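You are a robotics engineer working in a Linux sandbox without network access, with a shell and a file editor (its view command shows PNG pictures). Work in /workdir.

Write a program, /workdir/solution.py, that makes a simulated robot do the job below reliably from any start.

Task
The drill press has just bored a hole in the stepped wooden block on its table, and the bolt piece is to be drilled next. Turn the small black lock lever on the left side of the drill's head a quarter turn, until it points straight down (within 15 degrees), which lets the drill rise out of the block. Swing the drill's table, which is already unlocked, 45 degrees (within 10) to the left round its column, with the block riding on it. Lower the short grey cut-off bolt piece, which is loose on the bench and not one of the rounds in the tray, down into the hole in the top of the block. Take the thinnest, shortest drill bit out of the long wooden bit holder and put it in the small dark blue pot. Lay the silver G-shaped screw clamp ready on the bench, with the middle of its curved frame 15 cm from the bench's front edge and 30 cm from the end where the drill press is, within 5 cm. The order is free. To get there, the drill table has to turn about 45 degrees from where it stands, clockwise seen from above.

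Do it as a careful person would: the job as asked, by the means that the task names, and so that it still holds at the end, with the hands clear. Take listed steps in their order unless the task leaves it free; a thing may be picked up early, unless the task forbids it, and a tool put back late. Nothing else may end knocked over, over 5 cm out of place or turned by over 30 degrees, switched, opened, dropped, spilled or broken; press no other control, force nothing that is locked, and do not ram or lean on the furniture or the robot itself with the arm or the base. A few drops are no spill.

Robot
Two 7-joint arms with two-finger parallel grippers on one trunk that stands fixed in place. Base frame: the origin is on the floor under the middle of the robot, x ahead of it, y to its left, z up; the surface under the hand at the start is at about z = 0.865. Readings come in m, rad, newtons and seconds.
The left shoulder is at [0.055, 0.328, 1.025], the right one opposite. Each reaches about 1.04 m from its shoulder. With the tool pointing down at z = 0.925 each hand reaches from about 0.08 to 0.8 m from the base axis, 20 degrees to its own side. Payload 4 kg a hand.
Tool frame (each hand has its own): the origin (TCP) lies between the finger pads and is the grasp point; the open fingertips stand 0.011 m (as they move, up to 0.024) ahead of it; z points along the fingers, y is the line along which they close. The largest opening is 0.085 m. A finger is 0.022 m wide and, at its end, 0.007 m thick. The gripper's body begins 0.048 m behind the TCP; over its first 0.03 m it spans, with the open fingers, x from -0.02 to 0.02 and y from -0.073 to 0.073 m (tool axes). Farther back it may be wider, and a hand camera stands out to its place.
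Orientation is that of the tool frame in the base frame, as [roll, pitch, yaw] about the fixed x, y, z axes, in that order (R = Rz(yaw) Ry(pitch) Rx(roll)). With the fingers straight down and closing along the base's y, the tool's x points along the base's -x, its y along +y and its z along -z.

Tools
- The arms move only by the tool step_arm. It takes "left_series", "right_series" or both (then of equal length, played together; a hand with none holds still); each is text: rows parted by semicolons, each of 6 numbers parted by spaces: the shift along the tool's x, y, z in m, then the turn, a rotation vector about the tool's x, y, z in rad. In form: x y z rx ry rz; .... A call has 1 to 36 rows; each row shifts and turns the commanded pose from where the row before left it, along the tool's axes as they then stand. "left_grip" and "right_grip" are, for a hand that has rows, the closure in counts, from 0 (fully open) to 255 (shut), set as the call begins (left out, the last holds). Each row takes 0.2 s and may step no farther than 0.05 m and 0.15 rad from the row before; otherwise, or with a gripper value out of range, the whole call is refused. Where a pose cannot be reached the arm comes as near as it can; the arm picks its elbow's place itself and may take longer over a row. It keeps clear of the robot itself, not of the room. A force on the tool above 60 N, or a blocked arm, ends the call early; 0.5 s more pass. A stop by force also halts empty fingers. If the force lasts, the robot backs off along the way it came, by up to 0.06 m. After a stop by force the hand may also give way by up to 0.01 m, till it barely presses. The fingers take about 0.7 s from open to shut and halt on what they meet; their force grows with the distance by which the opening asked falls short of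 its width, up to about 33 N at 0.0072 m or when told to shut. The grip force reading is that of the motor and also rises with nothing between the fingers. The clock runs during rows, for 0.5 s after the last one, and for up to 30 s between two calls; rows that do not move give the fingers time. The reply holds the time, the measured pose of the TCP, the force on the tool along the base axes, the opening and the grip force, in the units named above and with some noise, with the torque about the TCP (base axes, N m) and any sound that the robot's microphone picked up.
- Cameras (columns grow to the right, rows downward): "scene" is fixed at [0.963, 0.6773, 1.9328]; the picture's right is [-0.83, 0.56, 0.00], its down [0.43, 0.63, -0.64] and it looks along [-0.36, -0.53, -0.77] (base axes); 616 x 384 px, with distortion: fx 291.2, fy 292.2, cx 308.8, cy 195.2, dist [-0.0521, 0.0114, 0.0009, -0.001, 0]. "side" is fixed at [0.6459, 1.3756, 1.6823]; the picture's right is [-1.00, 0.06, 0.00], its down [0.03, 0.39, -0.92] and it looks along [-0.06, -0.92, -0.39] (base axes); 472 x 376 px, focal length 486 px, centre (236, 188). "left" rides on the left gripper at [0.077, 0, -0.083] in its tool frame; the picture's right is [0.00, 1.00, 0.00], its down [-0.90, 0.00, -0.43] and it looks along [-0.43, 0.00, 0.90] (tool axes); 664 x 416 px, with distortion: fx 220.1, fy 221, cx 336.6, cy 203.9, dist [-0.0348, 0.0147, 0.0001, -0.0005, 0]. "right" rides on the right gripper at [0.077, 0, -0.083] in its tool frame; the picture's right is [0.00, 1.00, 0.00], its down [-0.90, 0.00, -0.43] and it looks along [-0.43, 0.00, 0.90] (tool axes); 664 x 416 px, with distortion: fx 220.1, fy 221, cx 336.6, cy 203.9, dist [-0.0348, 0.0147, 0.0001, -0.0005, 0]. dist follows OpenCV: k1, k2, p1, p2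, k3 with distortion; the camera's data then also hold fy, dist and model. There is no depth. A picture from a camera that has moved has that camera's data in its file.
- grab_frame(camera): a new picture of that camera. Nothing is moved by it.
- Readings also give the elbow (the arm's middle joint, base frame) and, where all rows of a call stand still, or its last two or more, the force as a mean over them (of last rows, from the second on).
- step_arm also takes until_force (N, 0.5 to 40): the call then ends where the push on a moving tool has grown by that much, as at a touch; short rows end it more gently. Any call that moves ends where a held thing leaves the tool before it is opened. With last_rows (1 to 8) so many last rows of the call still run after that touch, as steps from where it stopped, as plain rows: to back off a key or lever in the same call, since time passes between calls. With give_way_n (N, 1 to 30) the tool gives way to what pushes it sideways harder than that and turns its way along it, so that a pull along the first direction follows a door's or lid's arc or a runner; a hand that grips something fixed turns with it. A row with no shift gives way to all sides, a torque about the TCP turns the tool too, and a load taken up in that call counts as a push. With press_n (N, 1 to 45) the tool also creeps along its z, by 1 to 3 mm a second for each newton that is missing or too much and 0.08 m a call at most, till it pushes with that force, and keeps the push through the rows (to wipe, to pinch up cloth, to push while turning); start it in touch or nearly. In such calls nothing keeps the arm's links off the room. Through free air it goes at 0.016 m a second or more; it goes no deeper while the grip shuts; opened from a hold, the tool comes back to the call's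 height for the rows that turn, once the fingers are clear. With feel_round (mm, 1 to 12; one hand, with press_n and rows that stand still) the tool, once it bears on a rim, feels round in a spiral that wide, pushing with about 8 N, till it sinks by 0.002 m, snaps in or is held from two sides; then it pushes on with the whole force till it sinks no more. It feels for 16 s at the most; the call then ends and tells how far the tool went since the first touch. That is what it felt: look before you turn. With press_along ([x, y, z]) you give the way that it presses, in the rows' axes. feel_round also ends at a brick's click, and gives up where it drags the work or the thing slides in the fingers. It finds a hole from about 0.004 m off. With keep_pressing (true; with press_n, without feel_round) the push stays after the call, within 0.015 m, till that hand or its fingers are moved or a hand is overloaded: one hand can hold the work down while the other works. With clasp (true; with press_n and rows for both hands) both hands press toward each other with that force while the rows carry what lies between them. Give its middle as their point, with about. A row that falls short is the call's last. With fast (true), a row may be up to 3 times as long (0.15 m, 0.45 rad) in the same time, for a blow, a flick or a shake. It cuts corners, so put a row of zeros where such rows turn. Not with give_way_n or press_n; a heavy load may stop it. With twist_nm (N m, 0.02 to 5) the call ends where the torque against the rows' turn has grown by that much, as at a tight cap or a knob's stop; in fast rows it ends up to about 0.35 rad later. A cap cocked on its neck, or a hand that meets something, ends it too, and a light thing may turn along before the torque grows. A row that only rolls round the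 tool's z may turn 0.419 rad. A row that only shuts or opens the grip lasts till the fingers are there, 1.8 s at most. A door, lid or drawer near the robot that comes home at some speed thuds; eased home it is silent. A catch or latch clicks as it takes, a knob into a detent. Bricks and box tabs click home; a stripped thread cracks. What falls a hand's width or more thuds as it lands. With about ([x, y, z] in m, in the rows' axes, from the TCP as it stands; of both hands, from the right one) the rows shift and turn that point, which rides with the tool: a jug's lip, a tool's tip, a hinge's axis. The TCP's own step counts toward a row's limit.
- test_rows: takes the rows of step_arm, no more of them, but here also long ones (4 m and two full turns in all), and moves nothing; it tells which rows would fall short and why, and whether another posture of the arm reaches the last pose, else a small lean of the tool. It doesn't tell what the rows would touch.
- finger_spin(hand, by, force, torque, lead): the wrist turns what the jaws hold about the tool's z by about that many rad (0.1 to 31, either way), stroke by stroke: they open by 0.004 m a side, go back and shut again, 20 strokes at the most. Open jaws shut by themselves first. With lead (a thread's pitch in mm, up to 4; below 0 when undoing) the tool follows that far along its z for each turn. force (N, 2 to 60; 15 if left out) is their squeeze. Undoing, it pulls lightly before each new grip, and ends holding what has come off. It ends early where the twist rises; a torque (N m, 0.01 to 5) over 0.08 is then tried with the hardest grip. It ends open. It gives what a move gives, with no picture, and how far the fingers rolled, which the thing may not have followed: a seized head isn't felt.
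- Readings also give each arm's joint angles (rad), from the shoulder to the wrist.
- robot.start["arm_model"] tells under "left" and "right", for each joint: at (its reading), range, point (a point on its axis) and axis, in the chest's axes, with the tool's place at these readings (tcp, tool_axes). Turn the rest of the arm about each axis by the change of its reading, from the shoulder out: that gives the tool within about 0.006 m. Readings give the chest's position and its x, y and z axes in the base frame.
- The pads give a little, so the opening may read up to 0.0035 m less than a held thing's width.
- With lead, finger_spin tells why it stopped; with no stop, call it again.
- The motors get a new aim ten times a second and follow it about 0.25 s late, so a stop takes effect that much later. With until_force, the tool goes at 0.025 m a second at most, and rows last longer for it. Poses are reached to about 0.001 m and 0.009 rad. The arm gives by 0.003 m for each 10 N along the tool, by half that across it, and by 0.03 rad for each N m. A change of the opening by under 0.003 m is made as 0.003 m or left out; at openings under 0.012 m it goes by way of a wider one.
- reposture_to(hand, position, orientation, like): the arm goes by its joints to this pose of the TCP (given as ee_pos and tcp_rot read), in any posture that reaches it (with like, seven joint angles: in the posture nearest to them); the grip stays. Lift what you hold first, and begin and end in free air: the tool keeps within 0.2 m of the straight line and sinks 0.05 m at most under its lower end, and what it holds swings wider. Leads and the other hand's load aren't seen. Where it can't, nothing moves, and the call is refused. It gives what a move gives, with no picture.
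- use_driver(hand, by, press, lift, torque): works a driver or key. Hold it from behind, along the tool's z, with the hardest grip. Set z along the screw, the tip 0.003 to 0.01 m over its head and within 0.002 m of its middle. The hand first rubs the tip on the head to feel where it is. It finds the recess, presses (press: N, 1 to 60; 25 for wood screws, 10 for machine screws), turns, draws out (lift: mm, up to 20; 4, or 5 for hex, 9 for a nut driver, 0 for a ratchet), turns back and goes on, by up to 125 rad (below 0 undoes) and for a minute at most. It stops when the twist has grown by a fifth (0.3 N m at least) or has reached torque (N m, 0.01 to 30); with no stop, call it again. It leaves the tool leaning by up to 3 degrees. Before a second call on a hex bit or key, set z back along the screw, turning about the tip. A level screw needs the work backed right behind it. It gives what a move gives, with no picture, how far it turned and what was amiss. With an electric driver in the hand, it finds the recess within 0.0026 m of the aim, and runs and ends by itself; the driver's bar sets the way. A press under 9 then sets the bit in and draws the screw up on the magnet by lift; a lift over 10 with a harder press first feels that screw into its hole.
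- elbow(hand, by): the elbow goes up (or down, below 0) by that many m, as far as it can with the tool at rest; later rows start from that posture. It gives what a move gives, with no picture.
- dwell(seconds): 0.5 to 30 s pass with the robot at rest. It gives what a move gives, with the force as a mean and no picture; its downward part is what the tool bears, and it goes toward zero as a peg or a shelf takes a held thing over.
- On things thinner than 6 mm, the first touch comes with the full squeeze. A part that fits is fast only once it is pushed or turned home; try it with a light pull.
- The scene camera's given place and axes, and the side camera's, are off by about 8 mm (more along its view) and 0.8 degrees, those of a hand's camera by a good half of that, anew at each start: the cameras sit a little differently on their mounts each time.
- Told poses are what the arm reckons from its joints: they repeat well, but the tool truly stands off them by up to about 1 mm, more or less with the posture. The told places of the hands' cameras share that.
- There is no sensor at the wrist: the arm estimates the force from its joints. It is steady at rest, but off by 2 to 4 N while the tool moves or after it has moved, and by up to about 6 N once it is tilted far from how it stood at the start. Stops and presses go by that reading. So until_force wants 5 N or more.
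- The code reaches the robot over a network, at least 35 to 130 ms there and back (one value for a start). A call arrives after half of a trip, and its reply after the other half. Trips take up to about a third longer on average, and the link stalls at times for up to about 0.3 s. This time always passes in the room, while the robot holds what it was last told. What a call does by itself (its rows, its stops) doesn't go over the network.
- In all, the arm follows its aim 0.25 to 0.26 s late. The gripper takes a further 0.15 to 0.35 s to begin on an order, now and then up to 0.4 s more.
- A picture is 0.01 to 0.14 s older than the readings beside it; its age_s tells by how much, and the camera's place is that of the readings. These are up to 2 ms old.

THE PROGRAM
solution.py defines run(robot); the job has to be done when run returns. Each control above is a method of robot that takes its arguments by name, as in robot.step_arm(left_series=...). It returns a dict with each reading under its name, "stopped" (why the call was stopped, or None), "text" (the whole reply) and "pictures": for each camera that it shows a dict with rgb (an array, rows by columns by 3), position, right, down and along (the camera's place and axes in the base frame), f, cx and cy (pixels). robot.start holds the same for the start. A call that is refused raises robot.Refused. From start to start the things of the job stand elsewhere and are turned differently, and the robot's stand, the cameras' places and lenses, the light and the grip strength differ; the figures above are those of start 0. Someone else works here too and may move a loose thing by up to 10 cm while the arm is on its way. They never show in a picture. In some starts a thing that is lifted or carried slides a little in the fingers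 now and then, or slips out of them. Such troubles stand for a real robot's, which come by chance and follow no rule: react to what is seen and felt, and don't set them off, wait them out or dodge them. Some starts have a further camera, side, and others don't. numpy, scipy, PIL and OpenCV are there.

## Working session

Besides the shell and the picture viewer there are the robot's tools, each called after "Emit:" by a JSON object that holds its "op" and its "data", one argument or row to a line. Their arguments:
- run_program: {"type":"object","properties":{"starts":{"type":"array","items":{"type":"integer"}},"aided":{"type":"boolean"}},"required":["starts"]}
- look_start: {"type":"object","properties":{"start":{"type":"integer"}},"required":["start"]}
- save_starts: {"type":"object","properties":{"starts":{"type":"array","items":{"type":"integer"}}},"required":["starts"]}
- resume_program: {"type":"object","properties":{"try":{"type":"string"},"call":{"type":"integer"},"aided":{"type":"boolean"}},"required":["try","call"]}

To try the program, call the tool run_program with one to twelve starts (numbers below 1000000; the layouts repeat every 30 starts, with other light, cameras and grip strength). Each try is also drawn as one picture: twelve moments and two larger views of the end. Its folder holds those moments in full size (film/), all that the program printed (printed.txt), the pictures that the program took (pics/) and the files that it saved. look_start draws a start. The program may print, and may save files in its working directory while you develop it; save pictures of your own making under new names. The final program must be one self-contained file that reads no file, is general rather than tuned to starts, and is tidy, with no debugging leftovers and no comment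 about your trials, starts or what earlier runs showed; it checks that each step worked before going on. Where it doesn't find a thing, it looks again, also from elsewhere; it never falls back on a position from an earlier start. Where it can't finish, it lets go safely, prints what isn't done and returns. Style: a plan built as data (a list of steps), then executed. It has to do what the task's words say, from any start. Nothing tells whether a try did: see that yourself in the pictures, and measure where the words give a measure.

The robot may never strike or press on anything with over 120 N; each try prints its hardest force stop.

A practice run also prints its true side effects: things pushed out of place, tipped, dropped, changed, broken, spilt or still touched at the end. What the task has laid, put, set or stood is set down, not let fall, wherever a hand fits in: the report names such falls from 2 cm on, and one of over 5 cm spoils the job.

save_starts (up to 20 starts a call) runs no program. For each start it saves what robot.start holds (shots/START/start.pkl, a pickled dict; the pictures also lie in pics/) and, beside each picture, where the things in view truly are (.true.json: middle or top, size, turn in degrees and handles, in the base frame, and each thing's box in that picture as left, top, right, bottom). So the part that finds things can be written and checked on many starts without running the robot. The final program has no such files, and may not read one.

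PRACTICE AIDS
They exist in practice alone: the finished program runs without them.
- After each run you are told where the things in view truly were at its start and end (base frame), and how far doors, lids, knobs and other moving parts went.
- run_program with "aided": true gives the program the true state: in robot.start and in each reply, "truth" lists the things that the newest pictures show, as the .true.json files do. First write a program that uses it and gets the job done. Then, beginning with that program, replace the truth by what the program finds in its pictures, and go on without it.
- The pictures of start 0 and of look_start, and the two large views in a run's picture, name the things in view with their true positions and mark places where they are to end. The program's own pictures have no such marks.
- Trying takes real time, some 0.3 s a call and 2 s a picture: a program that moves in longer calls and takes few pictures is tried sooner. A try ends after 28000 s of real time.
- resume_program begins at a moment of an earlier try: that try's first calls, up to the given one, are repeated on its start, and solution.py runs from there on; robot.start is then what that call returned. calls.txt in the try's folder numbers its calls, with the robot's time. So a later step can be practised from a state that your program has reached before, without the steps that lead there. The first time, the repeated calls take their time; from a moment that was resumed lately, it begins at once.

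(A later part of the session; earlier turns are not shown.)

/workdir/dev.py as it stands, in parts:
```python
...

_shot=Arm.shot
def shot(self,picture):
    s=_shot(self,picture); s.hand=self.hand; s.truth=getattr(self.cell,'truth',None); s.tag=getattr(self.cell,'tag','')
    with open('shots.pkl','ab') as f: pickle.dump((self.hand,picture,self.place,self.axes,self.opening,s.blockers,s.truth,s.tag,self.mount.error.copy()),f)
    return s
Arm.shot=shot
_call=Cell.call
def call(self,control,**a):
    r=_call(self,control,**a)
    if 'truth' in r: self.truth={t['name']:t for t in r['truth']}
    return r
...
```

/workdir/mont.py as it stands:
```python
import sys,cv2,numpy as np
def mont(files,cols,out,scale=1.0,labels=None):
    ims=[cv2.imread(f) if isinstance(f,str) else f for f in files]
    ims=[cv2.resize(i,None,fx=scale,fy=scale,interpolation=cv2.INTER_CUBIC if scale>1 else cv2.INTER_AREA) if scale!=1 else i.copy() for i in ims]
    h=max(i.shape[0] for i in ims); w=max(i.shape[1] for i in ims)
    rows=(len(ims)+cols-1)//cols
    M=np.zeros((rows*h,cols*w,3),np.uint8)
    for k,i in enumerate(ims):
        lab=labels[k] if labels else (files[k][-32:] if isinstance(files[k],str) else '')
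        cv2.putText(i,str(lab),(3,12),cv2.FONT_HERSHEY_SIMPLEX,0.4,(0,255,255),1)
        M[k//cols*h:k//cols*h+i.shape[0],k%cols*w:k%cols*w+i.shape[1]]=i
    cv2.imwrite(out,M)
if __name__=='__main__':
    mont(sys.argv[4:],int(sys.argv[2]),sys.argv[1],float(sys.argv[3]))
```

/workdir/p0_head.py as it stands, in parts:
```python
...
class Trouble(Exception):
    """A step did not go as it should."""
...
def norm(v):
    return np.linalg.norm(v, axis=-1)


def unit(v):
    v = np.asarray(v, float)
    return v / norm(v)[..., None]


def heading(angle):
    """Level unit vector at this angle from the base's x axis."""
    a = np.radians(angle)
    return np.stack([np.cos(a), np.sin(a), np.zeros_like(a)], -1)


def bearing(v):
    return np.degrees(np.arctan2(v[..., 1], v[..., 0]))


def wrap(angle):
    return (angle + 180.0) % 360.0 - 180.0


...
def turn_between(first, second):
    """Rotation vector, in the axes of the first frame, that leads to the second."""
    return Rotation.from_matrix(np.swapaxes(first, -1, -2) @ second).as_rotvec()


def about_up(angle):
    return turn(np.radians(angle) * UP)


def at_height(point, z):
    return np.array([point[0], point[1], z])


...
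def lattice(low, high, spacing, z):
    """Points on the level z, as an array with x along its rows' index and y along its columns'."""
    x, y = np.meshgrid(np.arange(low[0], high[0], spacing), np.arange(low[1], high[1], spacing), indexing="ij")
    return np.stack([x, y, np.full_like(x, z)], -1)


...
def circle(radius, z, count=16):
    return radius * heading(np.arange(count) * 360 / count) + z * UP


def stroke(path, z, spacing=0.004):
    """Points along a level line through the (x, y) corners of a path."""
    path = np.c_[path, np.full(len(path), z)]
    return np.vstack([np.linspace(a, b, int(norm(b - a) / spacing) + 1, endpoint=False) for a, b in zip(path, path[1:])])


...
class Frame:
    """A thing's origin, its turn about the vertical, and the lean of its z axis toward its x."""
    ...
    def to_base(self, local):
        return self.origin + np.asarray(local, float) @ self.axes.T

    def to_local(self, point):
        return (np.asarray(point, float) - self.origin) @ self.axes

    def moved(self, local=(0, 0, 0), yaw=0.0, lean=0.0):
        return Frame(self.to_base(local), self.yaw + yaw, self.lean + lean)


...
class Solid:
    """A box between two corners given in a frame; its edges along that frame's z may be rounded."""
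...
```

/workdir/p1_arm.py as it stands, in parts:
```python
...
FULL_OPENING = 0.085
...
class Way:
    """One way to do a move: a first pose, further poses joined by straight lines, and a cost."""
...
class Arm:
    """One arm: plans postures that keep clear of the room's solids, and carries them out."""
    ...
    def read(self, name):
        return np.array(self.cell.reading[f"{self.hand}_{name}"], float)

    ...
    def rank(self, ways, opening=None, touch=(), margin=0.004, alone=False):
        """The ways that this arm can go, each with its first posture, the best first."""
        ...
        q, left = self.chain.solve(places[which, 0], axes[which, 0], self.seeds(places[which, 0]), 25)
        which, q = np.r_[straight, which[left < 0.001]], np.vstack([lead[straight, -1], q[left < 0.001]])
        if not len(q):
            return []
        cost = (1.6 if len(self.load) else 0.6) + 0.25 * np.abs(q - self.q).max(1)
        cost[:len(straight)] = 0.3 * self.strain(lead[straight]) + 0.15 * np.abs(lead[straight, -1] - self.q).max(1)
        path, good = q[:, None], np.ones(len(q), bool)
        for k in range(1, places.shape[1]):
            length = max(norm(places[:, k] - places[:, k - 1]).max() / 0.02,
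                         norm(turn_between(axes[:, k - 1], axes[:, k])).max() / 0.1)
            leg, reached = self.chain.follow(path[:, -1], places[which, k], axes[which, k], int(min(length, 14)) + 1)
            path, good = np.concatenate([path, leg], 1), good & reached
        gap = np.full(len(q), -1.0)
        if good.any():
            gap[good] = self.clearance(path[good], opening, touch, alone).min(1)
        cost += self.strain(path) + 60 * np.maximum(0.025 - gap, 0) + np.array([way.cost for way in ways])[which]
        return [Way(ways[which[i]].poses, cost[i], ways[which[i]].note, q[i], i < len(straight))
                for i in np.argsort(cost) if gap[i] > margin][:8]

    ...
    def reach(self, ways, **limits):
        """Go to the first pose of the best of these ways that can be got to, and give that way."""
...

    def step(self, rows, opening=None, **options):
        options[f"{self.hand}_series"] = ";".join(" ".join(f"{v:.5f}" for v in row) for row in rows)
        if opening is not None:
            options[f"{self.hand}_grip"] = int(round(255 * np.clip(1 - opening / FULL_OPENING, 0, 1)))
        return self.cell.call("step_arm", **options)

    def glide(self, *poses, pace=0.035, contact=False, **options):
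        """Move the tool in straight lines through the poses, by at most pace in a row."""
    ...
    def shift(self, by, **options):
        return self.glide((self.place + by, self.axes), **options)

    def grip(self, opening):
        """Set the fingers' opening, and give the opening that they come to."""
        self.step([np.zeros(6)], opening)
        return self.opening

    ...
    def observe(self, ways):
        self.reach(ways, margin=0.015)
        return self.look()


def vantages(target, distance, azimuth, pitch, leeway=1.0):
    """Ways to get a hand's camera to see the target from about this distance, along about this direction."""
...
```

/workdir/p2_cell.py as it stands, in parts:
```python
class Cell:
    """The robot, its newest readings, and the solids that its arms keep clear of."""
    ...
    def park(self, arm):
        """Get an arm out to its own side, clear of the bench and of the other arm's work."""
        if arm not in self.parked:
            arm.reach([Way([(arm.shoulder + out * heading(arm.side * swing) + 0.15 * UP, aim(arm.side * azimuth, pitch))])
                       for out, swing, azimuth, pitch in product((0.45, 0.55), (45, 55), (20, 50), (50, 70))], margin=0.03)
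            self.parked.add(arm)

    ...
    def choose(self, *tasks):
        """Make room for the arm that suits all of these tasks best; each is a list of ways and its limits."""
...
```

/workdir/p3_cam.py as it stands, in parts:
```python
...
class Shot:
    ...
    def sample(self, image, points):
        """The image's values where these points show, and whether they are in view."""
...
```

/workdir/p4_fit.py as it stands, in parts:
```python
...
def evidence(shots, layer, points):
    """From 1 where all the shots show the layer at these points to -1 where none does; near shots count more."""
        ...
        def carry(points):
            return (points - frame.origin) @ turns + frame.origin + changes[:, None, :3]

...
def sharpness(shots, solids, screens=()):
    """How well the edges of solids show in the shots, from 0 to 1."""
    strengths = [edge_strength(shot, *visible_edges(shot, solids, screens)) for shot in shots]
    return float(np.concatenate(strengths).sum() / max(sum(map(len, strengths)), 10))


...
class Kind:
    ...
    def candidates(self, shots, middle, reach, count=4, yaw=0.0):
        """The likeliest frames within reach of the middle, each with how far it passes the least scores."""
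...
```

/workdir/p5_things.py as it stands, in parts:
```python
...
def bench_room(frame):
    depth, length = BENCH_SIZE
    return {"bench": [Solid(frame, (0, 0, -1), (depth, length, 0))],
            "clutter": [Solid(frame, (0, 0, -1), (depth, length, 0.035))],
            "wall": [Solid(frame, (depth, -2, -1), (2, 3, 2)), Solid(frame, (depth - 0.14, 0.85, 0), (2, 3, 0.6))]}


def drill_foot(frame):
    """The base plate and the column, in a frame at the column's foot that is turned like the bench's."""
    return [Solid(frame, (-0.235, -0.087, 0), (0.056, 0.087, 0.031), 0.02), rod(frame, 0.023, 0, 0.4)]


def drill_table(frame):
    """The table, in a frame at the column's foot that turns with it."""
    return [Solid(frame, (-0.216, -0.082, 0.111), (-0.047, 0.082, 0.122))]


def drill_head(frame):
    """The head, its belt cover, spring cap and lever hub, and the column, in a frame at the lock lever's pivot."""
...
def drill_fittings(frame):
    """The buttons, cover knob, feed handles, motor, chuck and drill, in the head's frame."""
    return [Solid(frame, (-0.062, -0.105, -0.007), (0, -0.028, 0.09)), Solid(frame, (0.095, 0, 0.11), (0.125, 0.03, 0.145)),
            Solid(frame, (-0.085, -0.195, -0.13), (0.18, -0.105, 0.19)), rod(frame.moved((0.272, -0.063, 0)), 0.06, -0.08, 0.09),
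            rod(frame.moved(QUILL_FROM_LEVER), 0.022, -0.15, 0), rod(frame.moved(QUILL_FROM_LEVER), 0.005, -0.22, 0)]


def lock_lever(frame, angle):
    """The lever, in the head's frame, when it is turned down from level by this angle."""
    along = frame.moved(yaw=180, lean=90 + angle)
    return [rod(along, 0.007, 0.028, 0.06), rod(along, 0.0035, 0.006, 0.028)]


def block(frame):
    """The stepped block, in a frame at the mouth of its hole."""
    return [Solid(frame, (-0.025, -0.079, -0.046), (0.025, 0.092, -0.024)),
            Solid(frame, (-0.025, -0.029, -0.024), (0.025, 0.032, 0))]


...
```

```bash
cd /workdir && python - <<'E'
s=open('p1_arm.py').read()
s=s.replace('''            length = max(norm(places[:, k] - places[:, k - 1]).max() / 0.02,
                         norm(turn_between(axes[:, k - 1], axes[:, k])).max() / 0.1)
            leg, reached = self.chain.follow(path[:, -1], places[which, k], axes[which, k], int(min(length, 14)) + 1)
            path, good = np.concatenate([path, leg], 1), good & reached
''','''            swings = norm(turn_between(axes[:, k - 1], axes[:, k]))
            length = max(norm(places[:, k] - places[:, k - 1]).max() / 0.02, swings.max() / 0.1)
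            leg, reached = self.chain.follow(path[:, -1], places[which, k], axes[which, k], int(min(length, 18)) + 1)
            path, good = np.concatenate([path, leg], 1), good & reached & (swings[which] < 2.7)
''')
s=s.replace('''    def step(self, rows''','''    def carry(self, ways, **limits):
        """Like reach, but where it can, first rise to the height of the goal or above it and then go across."""
        place, axes = self.place, self.axes
        back = unit(at_height(self.shoulder - place, 0))
        lifted = [Way([(at_height(place + out * back, max(place[2], way.poses[0][0][2]) + extra), axes),
                       (way.poses[0][0] + extra * UP, way.poses[0][1]), *way.poses], way.cost + 4 * (extra + out), way.note)
                  for way in ways for extra, out in ((0, 0), (0.08, 0), (0, 0.1))]
        if not self.rank(lifted, **limits):
            return self.reach(ways, **limits)
        way = self.reach(lifted, **limits)
        self.glide(*way.poses[1:3], pace=0.025)
        return Way(way.poses[2:], way.cost, way.note)

    def step(self, rows''')
s=s.replace('''        return self.cell.call("step_arm", **options)
''','''        return self.cell.call("step_arm", **options)
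''')
open('p1_arm.py','w').write(s)
E
cat > p6_job.py <<'E'


# ---------------------------------------------------------------- the job

TABLE_TURN = 45.0
CLAMP_GOAL = (0.15, 0.30, 0.0)
SURVEY = {"left": (((0.42, 0.65, 0), 0.45, 0, 75), ((0.25, 0.45, 0), 0.33, -30, 85), ((0.62, 0.42, 0), 0.38, -20, 60),
                   ((0.62, 0.70, 0), 0.36, 5, 60)),
          "right": (((0.28, 0.25, 0), 0.40, 15, 75), ((0.22, 0.42, 0), 0.33, 45, 80), ((0.47, 0.14, 0.05), 0.34, -35, 55))}
SHAPES = {"drill": lambda frame: drill_foot(frame) + [rod(frame, 0.04, 0, 0.16)],
          "table": lambda frame: drill_table(frame) + [Solid(frame, (-0.14, -0.03, 0.085), (0.09, 0.03, 0.12))],
          "head": lambda frame: drill_head(frame) + drill_fittings(frame), "block": block, "holder": holder,
          "bit": lambda frame: [rod(frame, BITS[0][1] / 2, 0, BITS[0][2])],
          "pot": POT.solids, "bolt": BOLT.solids, "clamp": clamp}
KINDS = {"holder": HOLDER, "pot": POT, "bolt": BOLT, "clamp": CLAMP}


@dataclass
class Hold:
    """How a slim thing sits in the fingers: its lower end and the way to that end, in the tool's axes."""
    tip: np.ndarray
    axis: np.ndarray

    def pose(self, point, azimuth, tilt=0.0):
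        """The tool's pose that has the lower end at this point and the thing upright, but for the tilt."""
        axes = aim(azimuth, np.degrees(np.arctan2(self.axis[2], -self.axis[0])) + tilt)
        return point - axes @ self.tip, axes

    def balls(self, length, radius):
        return np.array([[*(self.tip - along * self.axis), radius] for along in np.arange(radius, length, 0.008)])


def upright_hold(pad, height, pitch):
    """The hold on an upright thing whose axis passes through this point of the pads at this height over its foot."""
    axis = -UP @ aim(0, pitch)
    return Hold(np.array(pad) + height * axis, axis)


def backed(pose, distance):
    return pose[0] - distance * pose[1][:, 2], pose[1]


def raised(pose, height):
    return pose[0] + height * UP, pose[1]


class Job:
    """What is known of the things on the bench, and the steps of the job."""

    def __init__(self, robot):
        self.cell = Cell(robot)
        self.at = {}
        self.surveys = []
        self.lever_angle = 0.0
        self.table_start = 0.0

    def note(self, name, frame):
        """Keep where a thing is, so that the arms stay clear of it."""
        self.at[name] = frame
        self.cell.room[name] = SHAPES[name](frame)

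    def solids(self, *names):
        return [solid for name in names for solid in self.cell.room.get(name, ())]

    # ------------------------------------------------------------ looking

    def find_bench(self):
        shots = [arm.look() for arm in self.cell.arms.values()]
        for y in (-0.45, -0.2, None):
            surplus, bench = BENCH.candidates(shots, np.array([0.3, -0.4, BENCH_HEIGHT]), (0.2, 0.45), 1)[0]
            if surplus > 0:
                break
            if y is None:
                raise Trouble("the bench's corner is not to be seen")
            self.cell.room["bench"] = [Solid(Frame(np.zeros(3)), (0.2, -2, 0), (2, 2, BENCH_HEIGHT + 0.1)),
                                       Solid(Frame(np.zeros(3)), (0.5, -2, 0), (2, 2, 2))]
            shots.append(self.cell.arms["right"].observe(vantages(np.array([0.25, y, BENCH_HEIGHT]), 0.45, 90, 85)))
        self.at["bench"], self.surveys = bench, shots
        self.cell.room.update(bench_room(bench), head=[Solid(bench, (0.32, -0.1, 0), (0.9, 0.25, 0.6))],
                              holder=[Solid(bench, (0.6, 0.4, 0), (0.9, 1.0, 0.15))])

    def survey(self):
        """Look the bench over with both hands, and note the drill and the loose things."""
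        bench = self.at["bench"]
        for hand, views in SURVEY.items():
            arm = self.cell.use(self.cell.arms[hand])
            self.surveys += [arm.observe(vantages(bench.to_base(target), *view)) for target, *view in views]
        bench = self.at["bench"] = fit(self.surveys, bench, (0.005, 0.005, 0, 1), pattern=BENCH.pattern)[1]
        self.cell.room.update(bench_room(bench))
        surplus, drill = DRILL.candidates(self.surveys, bench.to_base((0.55, 0.15, 0)), (0.25, 0.2), 2, bench.yaw)[0]
        if surplus < 0:
            raise Trouble("the drill press is not to be seen")
        self.note("drill", drill)
        self.note_head(drill)
        self.note("table", drill)
        self.note("block", drill.moved(QUILL_FROM_LEVER - COLUMN_FROM_LEVER).moved((0, 0, BLOCK_TOP - 0.405)))
        for name in KINDS:
            self.note(name, self.sightings(name, self.surveys, *self.whole_bench())[0][1])

    def whole_bench(self):
        half = np.array(BENCH_SIZE) / 2
        return self.at["bench"].to_base((*half, 0)), half

    def note_head(self, frame):
        """Note the head by a frame at the column's foot that is turned like it."""
        self.note("head", frame.moved(-COLUMN_FROM_LEVER))
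        self.cell.room["lever"] = lock_lever(self.at["head"], self.lever_angle)

    def sightings(self, name, shots, middle, reach):
        """Where a loose thing may be, the likeliest first; no place on or in another thing counts."""
        found = KINDS[name].candidates(shots, at_height(middle, BENCH_HEIGHT), reach, 8 if np.max(reach) > 0.05 else 1)
        others = self.solids("drill", "wall", *(other for other in KINDS if other != name and other in self.at))
        free = [pair for pair in found if all(solid.distance(pair[1].origin + 0.01 * UP) > 0.004 for solid in others)]
        return free or [(-1.0, found[0][1])]

    def views_of(self, arm, target, distance=0.27):
        azimuth = bearing(target - arm.shoulder)
        return [arm.observe(vantages(target, distance, azimuth + aside, 68)) for aside in (22, -22)]

    def seek(self, name, arm=None):
        """Find a loose thing from close by: where it last was, else wherever new pictures of the bench suggest."""
        for places in (lambda: [self.at[name]], lambda: self.suggestions(name)):
            for frame in places():
                target = at_height(frame.origin, BENCH_HEIGHT + 0.02)
                looker = arm or self.cell.choose((vantages(target, 0.27, 0, 68), {}))
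                surplus, frame = self.sightings(name, self.views_of(looker, target), target, 0.14)[0]
                if surplus > 0:
                    return self.note(name, frame)
        raise Trouble(f"the {name} is not to be seen")

    def suggestions(self, name):
        return [frame for _, frame in self.sightings(name, self.surveys, *self.whole_bench())[:3]]

    def close_in(self, arm, name, ways_for, move, **limits):
        """Go to the start of a way to a loose thing, till the thing is seen to be still there; give that way."""
        for _ in range(5):
            planned = self.at[name]
            way = move(ways_for(planned), **limits)
            surplus, frame = self.sightings(name, [arm.look()], planned.origin, 0.012)[0]
            if surplus > 0 and abs(wrap(frame.yaw - planned.yaw)) < 5:
                self.note(name, frame)
                return Way([(place + frame.origin - planned.origin, axes) for place, axes in way.poses], note=way.note)
            self.seek(name, arm)
        raise Trouble(f"the {name} does not stay where it was seen")

    # ------------------------------------------------------------ the lock lever

    def lever_ways(self):
        head, ways = self.at["head"], []
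        for slant, pitch in product((25, 10, -10, 38), (10, 25, 0)):
            axes = aim(head.yaw - 90 + slant, pitch)
            poses = [self.lever_pose(axes, angle) for angle in np.linspace(self.lever_angle - 14, 92, 10)]
            ways.append(Way([backed(poses[0], 0.07), *poses], abs(slant - 15) / 30 + abs(pitch - 10) / 30))
        return ways

    def lever_pose(self, axes, angle):
        """The pose at which the shut fingers lie on the lever's handle when it is turned down by this angle."""
        along = self.at["head"].moved(yaw=180, lean=90 + angle)
        return backed((along.to_base((-0.017, 0, 0.046)), axes), 0.013)

    def see_head(self):
        """Measure the head's place, the lever's angle and the chuck's height; give the arm that looked."""
        target = self.at["head"].to_base((0, -0.01, -0.02))
        views = [vantages(target, distance, self.at["head"].yaw + azimuth, pitch, 0.5)
                 for distance, azimuth, pitch in ((0.26, -52, 14), (0.22, -80, 22))]
        arm = self.cell.choose((views[1], {}), (self.lever_ways(), dict(opening=0, touch=("lever",))))
        arm.grip(FULL_OPENING)
        shots = [arm.observe(view) for view in views]
        self.note_head(max((self.at["drill"].moved(yaw=yaw) for yaw in range(-15, 16)),
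                           key=lambda frame: sharpness(shots, drill_head(frame.moved(-COLUMN_FROM_LEVER)))))
        score, head = fit(shots, self.at["head"], (0.002, 0.003, 0.001, 1), drill_head(self.at["head"]))
        if score < 0.35:
            raise Trouble("the drill's head is not to be made out")
        self.lever_angle = max(range(-20, 101, 2), key=lambda a: sharpness(shots, lock_lever(head, a), drill_head(head)))
        self.note_head(head.moved(COLUMN_FROM_LEVER))
        self.collar = collar_height(shots[0], head)
        return arm

    def turn_lever(self):
        arm = self.see_head()
        arm.grip(0)
        way = arm.reach(self.lever_ways(), opening=0, touch=("lever",))
        axes = way.poses[0][1]
        arm.glide(*way.poses[1:3])
        reply = arm.glide(*way.poses[3:], pace=0.004, contact=True)
        lag = self.lever_pose(axes, 92)[0] - arm.place
        if not reply["stopped"] and norm(lag) > 0.003:
            arm.shift(lag, pace=0.002, contact=True)
        front = self.at["head"].axes @ (-1, 0, 0)
        arm.shift(0.03 * front, contact=True)
        self.lever_angle = 90
        self.note_head(self.at["head"].moved(COLUMN_FROM_LEVER))
        arm.glide(backed((arm.place, axes), 0.07))

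    def lever_is_down(self):
        self.see_head()
        return self.lever_angle >= 82 and self.collar > -0.07

    # ------------------------------------------------------------ the table

    def table_angle(self):
        return self.at["drill"].yaw - self.at["table"].yaw

    def turn_table(self, angle):
        """Note the table at this angle, with the block riding on it."""
        old, new = self.at["table"], self.at["drill"].moved(yaw=-angle)
        riding = self.at["block"]
        self.note("block", new.moved(old.to_local(riding.origin), riding.yaw - old.yaw))
        self.note("table", new)

    def see_table(self, arm):
        """Measure the table's angle and the place of the block on it."""
        target = self.at["block"].origin
        azimuth = self.at["table"].yaw / 2 - 30
        shots = [arm.observe(vantages(target, distance, azimuth + aside, pitch, 0.6))
                 for distance, aside, pitch in ((0.24, 10, 50), (0.17, -10, 72))]
        drill, screens = self.at["drill"], self.solids("head")
        self.turn_table(max(np.arange(-6, 66, 1.0), key=lambda a: sharpness(shots, drill_table(drill.moved(yaw=-a)), screens)))
        frame = self.at["block"]
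        for spread in (0.008, 0.002):
            score, frame = fit(shots, frame, (spread, spread, 0, 400 * spread), block(frame), screens=screens)
        if score < 0.35:
            raise Trouble("the block is not to be made out on the table")
        self.note("block", frame)
        return shots

    def push_ways(self, goal):
        """Ways to push the table's edge round with shut fingers."""
        start, drill = self.table_angle(), self.at["drill"]
        side, ways = (-1 if goal > start else 1), []
        for slant, follow, pitch in product((15, 0, 30, -15), (0.8, 0.4), (35, 50)):
            poses = []
            for angle in np.linspace(start + 5 * side, goal, 8):
                axes = aim(drill.yaw - start - side * slant - follow * (angle - start), pitch)
                poses.append(backed((drill.moved(yaw=-angle).to_base((-0.198, 0.094 * side, 0.116)), axes), 0.016))
            ways.append(Way([backed(poses[0], 0.07), *poses], abs(slant - 15) / 30 + (0.8 - follow), side))
        return ways

    def push_table(self, goal):
        limits = dict(opening=0, touch=("table",))
        arm = self.cell.choose((self.push_ways(goal), limits))
        arm.grip(0)
        way = arm.reach(self.push_ways(goal), **limits)
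        arm.glide(way.poses[1])
        arm.glide(*way.poses[2:], pace=0.005, until_force=40, contact=True)
        self.turn_table(goal)
        arm.shift(0.012 * way.note * self.at["table"].axes[:, 1], contact=True)
        arm.glide(backed((arm.place, arm.axes), 0.07))
        arm.grip(FULL_OPENING)
        self.see_table(arm)

    def measure_table(self):
        self.see_table(self.cell.choose((vantages(self.at["block"].origin, 0.2, -35, 60), {})))
        self.table_start = self.table_angle()

    def swing_table(self):
        self.push_table(self.table_start + TABLE_TURN)

    def table_is_swung(self):
        return abs(self.table_angle() - self.table_start - TABLE_TURN) < 5

    # ------------------------------------------------------------ taking and setting down

    def take(self, arm, name, width):
        """Shut the fingers on a thing that is about this wide."""
        if not 0.6 * width < arm.grip(0) + 0.001 < 1.3 * width + 0.002:
            arm.grip(width + 0.02)
            arm.glide(backed((arm.place, arm.axes), 0.06))
            raise Trouble(f"the fingers missed the {name}")
        del self.cell.room[name]

    def let_go(self, arm, opening):
        arm.grip(opening)
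        arm.load = np.zeros((0, 4))
        arm.shift(0.03 * UP, contact=True)

    def bare_spots(self, near):
        """Places near by where the bench is bare, the nearest first."""
        spots = lattice(near - 0.3, near + 0.3, 0.03, BENCH_HEIGHT).reshape(-1, 3)
        around = spots[:, None] + np.vstack([circle(0.015, 0, 6), circle(0.04, 0)])
        good = evidence(self.surveys, "wood", around).mean(1) > 0.85
        good &= self.at["bench"].to_local(spots)[:, :2].min(1) > 0.12
        for solid in self.solids("drill", "wall", "holder", "pot", "clamp"):
            good &= solid.distance(spots) > 0.07
        good &= norm((spots - self.at["drill"].origin)[:, :2]) > 0.3
        return sorted(spots[good], key=lambda spot: norm(spot - near))

    # ------------------------------------------------------------ the bolt piece

    def bolt_ways(self, frame):
        ways = []
        for azimuth, pitch in product(range(-165, 181, 15), (50, 62)):
            grasp = upright_hold((-0.009, 0, 0.0215), 0.0175, pitch).pose(frame.origin, azimuth)
            ways.append(Way([backed(grasp, 0.07), grasp, raised(grasp, 0.03)],
                            abs(wrap(azimuth + 35)) / 120 + (pitch - 50) / 20))
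        return ways

    def hole_ways(self, hold):
        mouth = self.at["block"].origin
        return [Way([hold.pose(mouth + 0.025 * UP - 0.03 * heading(azimuth), azimuth), hold.pose(mouth + 0.004 * UP, azimuth),
                     hold.pose(mouth - 0.013 * UP, azimuth)], note=azimuth) for azimuth in range(-165, 181, 15)]

    def pick_bolt(self, *later):
        limits = dict(opening=0.035, touch=("bolt", "bench", "clutter"))
        arm = self.cell.choose((self.bolt_ways(self.at["bolt"]), limits), *later)
        arm.grip(0.035)
        way = self.close_in(arm, "bolt", self.bolt_ways, arm.reach, **limits)
        arm.glide(way.poses[1], pace=0.012)
        surplus, frame = self.sightings("bolt", [arm.look()], self.at["bolt"].origin, 0.006)[0]
        if surplus < -0.15:
            arm.glide(way.poses[0])
            raise Trouble("the bolt is not between the fingers")
        hold = Hold((frame.origin - arm.place) @ arm.axes * (1, 0, 1), -UP @ arm.axes)
        self.take(arm, "bolt", 2 * BOLT_RADIUS)
        arm.load = hold.balls(BOLT_LENGTH, BOLT_RADIUS)
        arm.shift(0.05 * UP, pace=0.015)
        return arm, hold

    def bolt_is_clear(self):
        """Whether the bolt can be taken with the table swung."""
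        angle = self.table_angle()
        self.turn_table(self.table_start + TABLE_TURN)
        limits = dict(opening=0.035, touch=("bolt", "bench", "clutter"), margin=0.012, alone=True)
        clear = self.cell.arms["right"].rank(self.bolt_ways(self.at["bolt"]), **limits)
        self.turn_table(angle)
        return bool(clear)

    def clear_bolt(self):
        """Stand the bolt where the swung table will not cover it."""
        arm, hold = self.pick_bolt()
        azimuth = bearing(arm.axes[:, 2])
        ways = [Way([hold.pose(spot + 0.05 * UP, azimuth + aside), hold.pose(spot - 0.001 * UP, azimuth + aside)],
                    0.1 * k + abs(aside) / 60, spot)
                for k, spot in enumerate(self.bare_spots(self.at["bolt"].origin)[:8]) for aside in (0, -30, 30)]
        way = arm.carry(ways, touch=("bench", "clutter"))
        arm.glide(raised(way.poses[1], 0.008), pace=0.012)
        arm.glide(way.poses[1], pace=0.001, until_force=5, contact=True)
        self.let_go(arm, 0.035)
        self.note("bolt", Frame(way.note))
        arm.shift(0.04 * UP)

    def insert_bolt(self):
        usual = upright_hold((-0.009, 0, 0.0215), 0.0175, 50)
        arm, hold = self.pick_bolt((self.hole_ways(usual), dict(opening=0.025, touch=("block",))))
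        for _ in range(3):
            azimuth = arm.carry(self.hole_ways(hold), touch=("block",)).note
            shots, frame = [arm.look()], self.at["block"]
            frame = fit(shots, frame, (0.003, 0.003, 0, 1), block(frame), HOLE)[1]
            self.note("block", frame)
            arm.glide(hold.pose(frame.origin + 0.005 * UP, azimuth), pace=0.01)
            arm.glide(hold.pose(frame.origin - 0.012 * UP, azimuth), pace=0.002, until_force=6, contact=True)
            if (frame.origin - arm.place - arm.axes @ hold.tip)[2] < 0.008:
                arm.step([np.zeros(6)] * 3, press_n=9, feel_round=5, press_along=(-UP @ arm.axes).tolist())
            if (frame.origin - arm.place - arm.axes @ hold.tip)[2] > 0.007:
                self.let_go(arm, 0.025)
                arm.glide(backed((arm.place, arm.axes), 0.04))
                return
            arm.shift(0.025 * UP, contact=True)
        raise Trouble("the bolt does not go into the hole")

    def bolt_is_in(self):
        arm = next(arm for arm in self.cell.arms.values() if arm not in self.cell.parked)
        arm.grip(FULL_OPENING)
        self.see_table(arm)
        return True

    # ------------------------------------------------------------ the drill bit

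    def see_holder(self, arm):
        """Measure the holder, and tell its thin end from the other by the bits that stand in it."""
        target = self.at["holder"].to_base((0, -0.136, 0.04))
        azimuth = bearing(target - arm.shoulder)
        shots = [arm.observe(vantages(target, 0.26, azimuth + aside, 48, 0.6)) for aside in (20, -20)]
        frame = self.sightings("holder", shots, self.at["holder"].origin, 0.3)[0][1]
        fits = [fit(shots, end, (0.003, 0.003, 0, 1), holder(end)) for end in (frame, frame.moved((0, -0.272, 0), 180))]
        score, frame = max(fits, key=lambda pair: pair[0])
        if score < 0.22:
            raise Trouble("the bit holder is not to be made out")
        self.note("holder", frame)
        self.note("bit", frame.moved((0, 0, BIT_FOOT)))

    def bit_ways(self, frame):
        hold = upright_hold((-0.002, 0, 0.014), 0.05, 42)
        grasps = [(hold.pose(frame.origin, azimuth), azimuth) for azimuth in frame.yaw + np.arange(-180, 180, 10)]
        return [Way([backed(grasp, 0.06), grasp, raised(grasp, 0.05)], note=hold) for grasp, _ in grasps]

    def pot_ways(self, hold, frame):
        foot = frame.origin + (POT_FLOOR + 0.006) * UP
        ways = []
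        for azimuth, tilt in product(range(-90, 91, 15), (0, -12, 12, -22)):
            inside = hold.pose(foot - 0.025 * np.sin(np.radians(tilt)) * heading(azimuth), azimuth, tilt)
            above = raised(inside, POT_HEIGHT + 0.005)
            ways.append(Way([(above[0] - 0.045 * heading(azimuth) + 0.01 * UP, above[1]), above, inside], abs(tilt) / 25))
        return ways

    def move_bit(self):
        arm = self.cell.choose((vantages(self.at["holder"].origin, 0.22, 0, 50), {}))
        arm.grip(FULL_OPENING)
        self.seek("pot", arm)
        self.see_holder(arm)
        arm.grip(0.022)
        way = arm.reach(self.bit_ways(self.at["bit"]), opening=0.022, touch=("bit", "clutter"))
        planned = self.at["bit"]
        shots = [arm.look()]
        score, frame = fit(shots, planned, (0.0015, 0.0015, 0, 0), [rod(planned, 0.0015, 0.023, 0.061)] + self.solids("holder"))
        self.note("bit", frame)
        hold = way.note
        arm.glide((way.poses[1][0] + frame.origin - planned.origin, way.poses[1][1]), pace=0.01)
        arm.look()
        self.take(arm, "bit", 0.003)
        arm.look()
        arm.shift(0.04 * UP, pace=0.005)
        arm.load = hold.balls(0.061, 0.003)
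        arm.shift(0.03 * UP)
        arm.look()
        way = self.close_in(arm, "pot", lambda frame: self.pot_ways(hold, frame), arm.carry, touch=("pot", "bench", "clutter"))
        arm.glide(way.poses[1], pace=0.015)
        arm.glide(way.poses[2], pace=0.005, until_force=6, contact=True)
        arm.look()
        self.let_go(arm, 0.016)
        arm.shift(0.05 * UP)
        arm.grip(FULL_OPENING)
        self.views_of(arm, self.at["pot"].origin + 0.03 * UP, 0.18)

    # ------------------------------------------------------------ the clamp

    def clamp_ways(self, frame):
        ways = []
        for side, pitch in product((90, -90), (90, 75, 60)):
            axes = aim(frame.yaw + side, pitch)
            grasp = backed((frame.to_base((0.038, -0.02, 0.004 + 0.011 * np.cos(np.radians(pitch)))), axes), 0.023)
            ways.append(Way([backed(grasp, 0.11), grasp, raised(grasp, 0.04)], (90 - pitch) / 40))
        return ways

    def clamp_target(self, yaw):
        return Frame(self.at["bench"].to_base(CLAMP_GOAL), yaw).moved((-0.012, 0, 0))

    def move_clamp(self):
        limits = dict(opening=0.05, touch=("clamp", "bench", "clutter"))
        frame = self.at["clamp"]
        arm = self.cell.choose((self.clamp_ways(frame), limits), (self.clamp_ways(self.clamp_target(frame.yaw)), limits))
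        arm.grip(0.05)
        way = self.close_in(arm, "clamp", self.clamp_ways, arm.reach, **limits)
        arm.glide(way.poses[1], pace=0.015)
        frame, place, axes = self.at["clamp"], arm.place, arm.axes
        self.take(arm, "clamp", 0.021)
        outline = frame.to_base(np.vstack([stroke(CLAMP_BOW, 0.012, 0.025), stroke(CLAMP_SCREW, 0.012, 0.025)]))
        arm.load = np.c_[(outline - place) @ axes, np.full(len(outline), 0.012)]
        arm.shift(0.045 * UP, pace=0.01)
        arm.look()
        ways = []
        for aside in (0, 20, -20, 45, -45, 70, -70):
            target = self.clamp_target(frame.yaw + aside)
            down = target.to_base(frame.to_local(place)), about_up(aside) @ axes
            ways.append(Way([raised(down, 0.045), down], abs(aside) / 30, target))
        way = arm.carry(ways, touch=("bench", "clutter"))
        arm.glide(raised(way.poses[1], 0.008), pace=0.01, contact=True)
        arm.glide(raised(way.poses[1], -0.001), pace=0.002, until_force=10, contact=True)
        self.let_go(arm, 0.05)
        self.note("clamp", way.note)
        arm.shift(0.05 * UP)
        arm.grip(FULL_OPENING)
        self.seek("clamp", arm)

    def clamp_is_laid(self):
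        return norm(self.at["clamp"].origin - self.clamp_target(self.at["clamp"].yaw).origin) < 0.02

    def clear_hands(self):
        for arm in self.cell.arms.values():
            self.cell.park(arm)


def collar_height(shot, head):
    """Height of the chuck's black collar over the lever's pivot."""
    axis = head.to_base(QUILL_FROM_LEVER)
    toward = unit(at_height(shot.place - axis, 0))
    heights = np.arange(-0.115, -0.035, 0.001)
    face = 0.02 * heading(bearing(toward) + np.linspace(-45, 45, 9))
    light = np.median(shot.sample(shot.light, axis + heights[:, None, None] * UP + face)[0], 1)
    return float(heights[ndimage.uniform_filter1d(light, 15).argmin()])
E
cat >> dev.py <<'E'
import os,traceback
def wrapf(owner,name,fmt):
    f=getattr(owner,name) if not isinstance(owner,dict) else owner[name]
    def g(*a,**k):
        t=time.process_time(); r=f(*a,**k)
        try:
            m=fmt(r,*a,**k)
            if m: LOG('  '+name,m,'cpu%.1f'%(time.process_time()-t))
        except Exception as e: LOG('logerr',name,repr(e))
        return r
    if isinstance(owner,dict): owner[name]=g
    else: setattr(owner,name,g)
def LOG(*a):
    with open('log.txt','a') as f: print('[%d %.0fs]'%(CN[0],CN[1]),*a,file=f)
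CN=[0,0]
_call2=Cell.call
def call2(self,control,**a):
    CN[0]+=1; r=_call2(self,control,**a); CN[1]=self.reading['t']
    if control in('step_arm','reposture_to'):
        h='left' if 'left_series' in a or a.get('hand')=='left' else 'right'; arm=self.arms[h]
        ex={k:v for k,v in r.items() if not k.startswith(('left_','right_','chest')) and 'allow a turn' not in k and k not in('t','stopped','text','pictures','truth','arm_model')}
        LOG(control[:4],h[0],arm.place.round(4),'F',arm.force.round(1),'w %.4f f%.0f'%(arm.opening,arm.read('finger_force')),{k:v for k,v in a.items() if k not in('left_series','right_series','hand','position','like','orientation','press_along')} or '',r['stopped'] or '',ex or '')
    return r
Cell.call=call2
NAMES=dict(bolt='cut-off bolt piece',pot='dip pot',clamp='rusty screw clamp',bit='3 mm drill bit',block='holding block bore',holder='3 mm drill bit',head='quill lock lever',table='drill table',drill='drill table')
def vs(job,name,f):
    t=(getattr(job.cell,'truth',None) or {}).get(NAMES[name])
    if not t: return ''
    if name in('head',): return 'true pivot %s now %s'%(t['pivot'],t['now'])
    if name in('table','drill'): return 'err %s now %s'%(((f.origin-t['pivot'])[:2]*1000).round(1),t['now'])
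    p=np.array(t.get('centre',t.get('top'))); return 'err %s true %s yaw %s tilt %s'%(((f.origin-p)[:2]*1000).round(1),p,t.get('yaw'),t.get('tilt'))
wrapf(Job,'note',lambda r,j,n,f:'%s %s %.1f %.0f %s'%(n,f.origin,f.yaw,f.lean,vs(j,n,f)))
wrapf(Job,'sightings',lambda r,j,n,sh,m,re:'%s n=%d '%(n,len(sh))+' '.join('%.2f@%s'%(a,b.origin[:2].round(3)) for a,b in r[:3]))
wrapf(Arm,'rank',lambda r,a,w,**k:'%s %d ways %s'%(a.hand[0],len(w),'cost %.2f direct %s az %.0f p %.0f'%(r[0].cost,r[0].direct,bearing(-np.cross(UP,r[0].poses[-1][1][:,1])),np.degrees(np.arctan2(-r[0].poses[-1][1][2,2],r[0].poses[-1][1][2,0]))) if r else 'NONE'))
wrapf(Job,'see_head',lambda r,j:'lever %s collar %.3f'%(j.lever_angle,j.collar))
import dv
wrapf(dv.__dict__,'fit',lambda r,sh,f,sp,solids=(),pattern=(),screens=():'%.2f d=%s %.1f'%(r[0],((r[1].origin-f.origin)*1000).round(1),r[1].yaw-f.yaw) if sys._getframe(2).f_code.co_name!='candidates' else None)
_shot0=Arm.look
def look(self):
    s=_shot0(self); c=self.cell; fr=sys._getframe(1)
    tag=[]
    while fr and fr.f_code.co_name!='run': tag.append(fr.f_code.co_name); fr=fr.f_back
    tag='/'.join(t for t in tag[::-1] if t not in('g','observe','<listcomp>','execute','attempt'))
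    pic=dict(rgb=s.rgb.astype(np.uint8),position=s.told_place,right=s.told_axes[:,0],down=s.told_axes[:,1],along=s.told_axes[:,2],f=s.focal[0],fy=s.focal[1],cx=s.centre[0],cy=s.centre[1],dist=s.lens)
    with open('shots.pkl','ab') as f: pickle.dump((self.hand,pic,self.place,self.axes,self.opening,s.blockers,getattr(c,'truth',None),'%d %s'%(CN[0],tag),self.mount.error.copy()),f)
    LOG('look',tag); return s
Arm.look=look
E
python - <<'E'
s=open('/workdir/dev.py').read()
a=s.index('_shot=Arm.shot'); b=s.index('_call=Cell.call')
open('/workdir/dev.py','w').write(s[:a]+s[b:])
E
cat > solution.py <<'E'
import sys,os; sys.path.insert(0,'/workdir')
from dev import *
def run(robot):
    j=Job(robot)
    def clear():
        if not j.bolt_is_clear(): j.clear_bolt()
    for f in (j.find_bench,j.survey,j.turn_lever,j.lever_is_down,j.measure_table,clear,j.swing_table,j.table_is_swung,j.insert_bolt,j.bolt_is_in,j.move_bit,j.move_clamp,j.clamp_is_laid,j.clear_hands):
        LOG('=====',f.__name__)
        try:
            r=f()
            if r is not None: print(f.__name__,r)
        except Trouble as e: print(f.__name__,'TROUBLE',e); LOG('TROUBLE',e)
        except Exception: print(traceback.format_exc()[-700:])
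E
python -c "import dev"
```

```text
(no output)
```

Emit:
{"op": "run_program", "data": {
  "starts": [0],
  "aided": true
}}

```text
start 0: the program ran to its end; ended at 418 s after 200 calls; force stops 0; side effects: none; picture: runs/010_start0/film.png
truly, at the start (base frame, m): quill lock lever middle [0.61, -0.253, 1.272], turned to 90.0 degrees (shut 0.0, open 90.0); drill table middle [0.676, -0.297, 0.978], turned to 0.0 degrees (shut 0.0, open 60.0); cut-off bolt piece middle [0.656, -0.183, 0.878], turned -9.0 degrees; holding block bore top [0.652, -0.311, 1.009], turned -90.0 degrees; 3 mm drill bit middle [0.91, 0.436, 0.903], turned 30.0 degrees; dip pot middle [0.851, 0.048, 0.89], turned 48.0 degrees; rusty screw clamp middle [0.547, 0.077, 0.877], turned -91.0 degrees; workbench top [0.65, 0.54, 0.865], turned -90.0 degrees; chuck sleeve middle [0.652, -0.311, 1.155], turned to 0.0 degrees (shut -290.0, open 700.0); 9.5 mm drill bit middle [0.652, -0.311, 1.089], turned -90.0 degrees; chuck collar middle [0.652, -0.311, 1.179], turned to -0.0 degrees (shut 0.0, open 360.0); vice screw middle [0.57, 0.369, 0.908], turned to -0.0 degrees (shut -4200.0, open 3540.0); quill middle [0.652, -0.311, 1.256], slid to -0.0 (shut -0.036, open 0.014); split holding block middle [0.652, -0.305, 1.01], turned -90.0 degrees; vice jaw middle [0.57, 0.46, 0.897], slid to -0.0 (shut -0.035, open 0.03); drill vice middle [0.57, 0.447, 0.893], turned -90.0 degrees
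truly, at the end (base frame, m): quill lock lever middle [0.621, -0.252, 1.251], turned to 33.9 degrees (shut 0.0, open 90.0); drill table middle [0.709, -0.223, 0.978], turned to 45.6 degrees (shut 0.0, open 60.0); holding block bore top [0.681, -0.213, 1.009], turned -137.0 degrees; dip pot middle [0.851, 0.048, 0.89], turned 48.0 degrees; rusty screw clamp middle [0.342, -0.084, 0.877], turned -92.0 degrees; workbench top [0.65, 0.54, 0.865], turned -90.0 degrees; pine offcut middle [0.55, 0.69, 0.875], turned -78.0 degrees; vice jaw middle [0.57, 0.46, 0.897], slid to -0.0 (shut -0.035, open 0.03); pine packer middle [0.64, 0.68, 0.881], turned -98.0 degrees; drill vice middle [0.57, 0.447, 0.893], turned -90.0 degrees; feed handle middle [0.692, -0.393, 1.298], turned to -121.3 degrees (shut -122.0, open 48.0); vice screw middle [0.57, 0.369, 0.908], turned to -0.0 degrees (shut -4200.0, open 3540.0)
truly, parts that move: quill lock lever turns from 0 (shut) to 90 (open) degrees: 90 at the start, 33.9 to 90 on the way, 33.9 at the end; drill table turns from 0 (shut) to 60 (open) degrees: 0 at the start, 0 to 45.6 on the way, 45.6 at the end; chuck sleeve turns from -290 (shut) to 700 (open) degrees: 0 at the start, 0 to 0 on the way, 0 at the end; chuck collar turns from 0 (shut) to 360 (open) degrees: -0 at the start, -0 to -0 on the way, -0 at the end; vice screw turns from -4200 (shut) to 3540 (open) degrees: -0 at the start, -0 to -0 on the way, -0 at the end; quill slides from -36 (shut) to 14 (open) mm: -0 at the start, -36 to -0 on the way, -36 at the end; vice jaw slides from -35 (shut) to 30 (open) mm: -0 at the start, -0 to -0 on the way, -0 at the end; clamp pad slides from -34 (shut) to 58 (open) mm: 0 at the start, 0 to 0 on the way, -0 at the end
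lever_is_down False
table_is_swung True
bolt_is_in True
clamp_is_laid True
```

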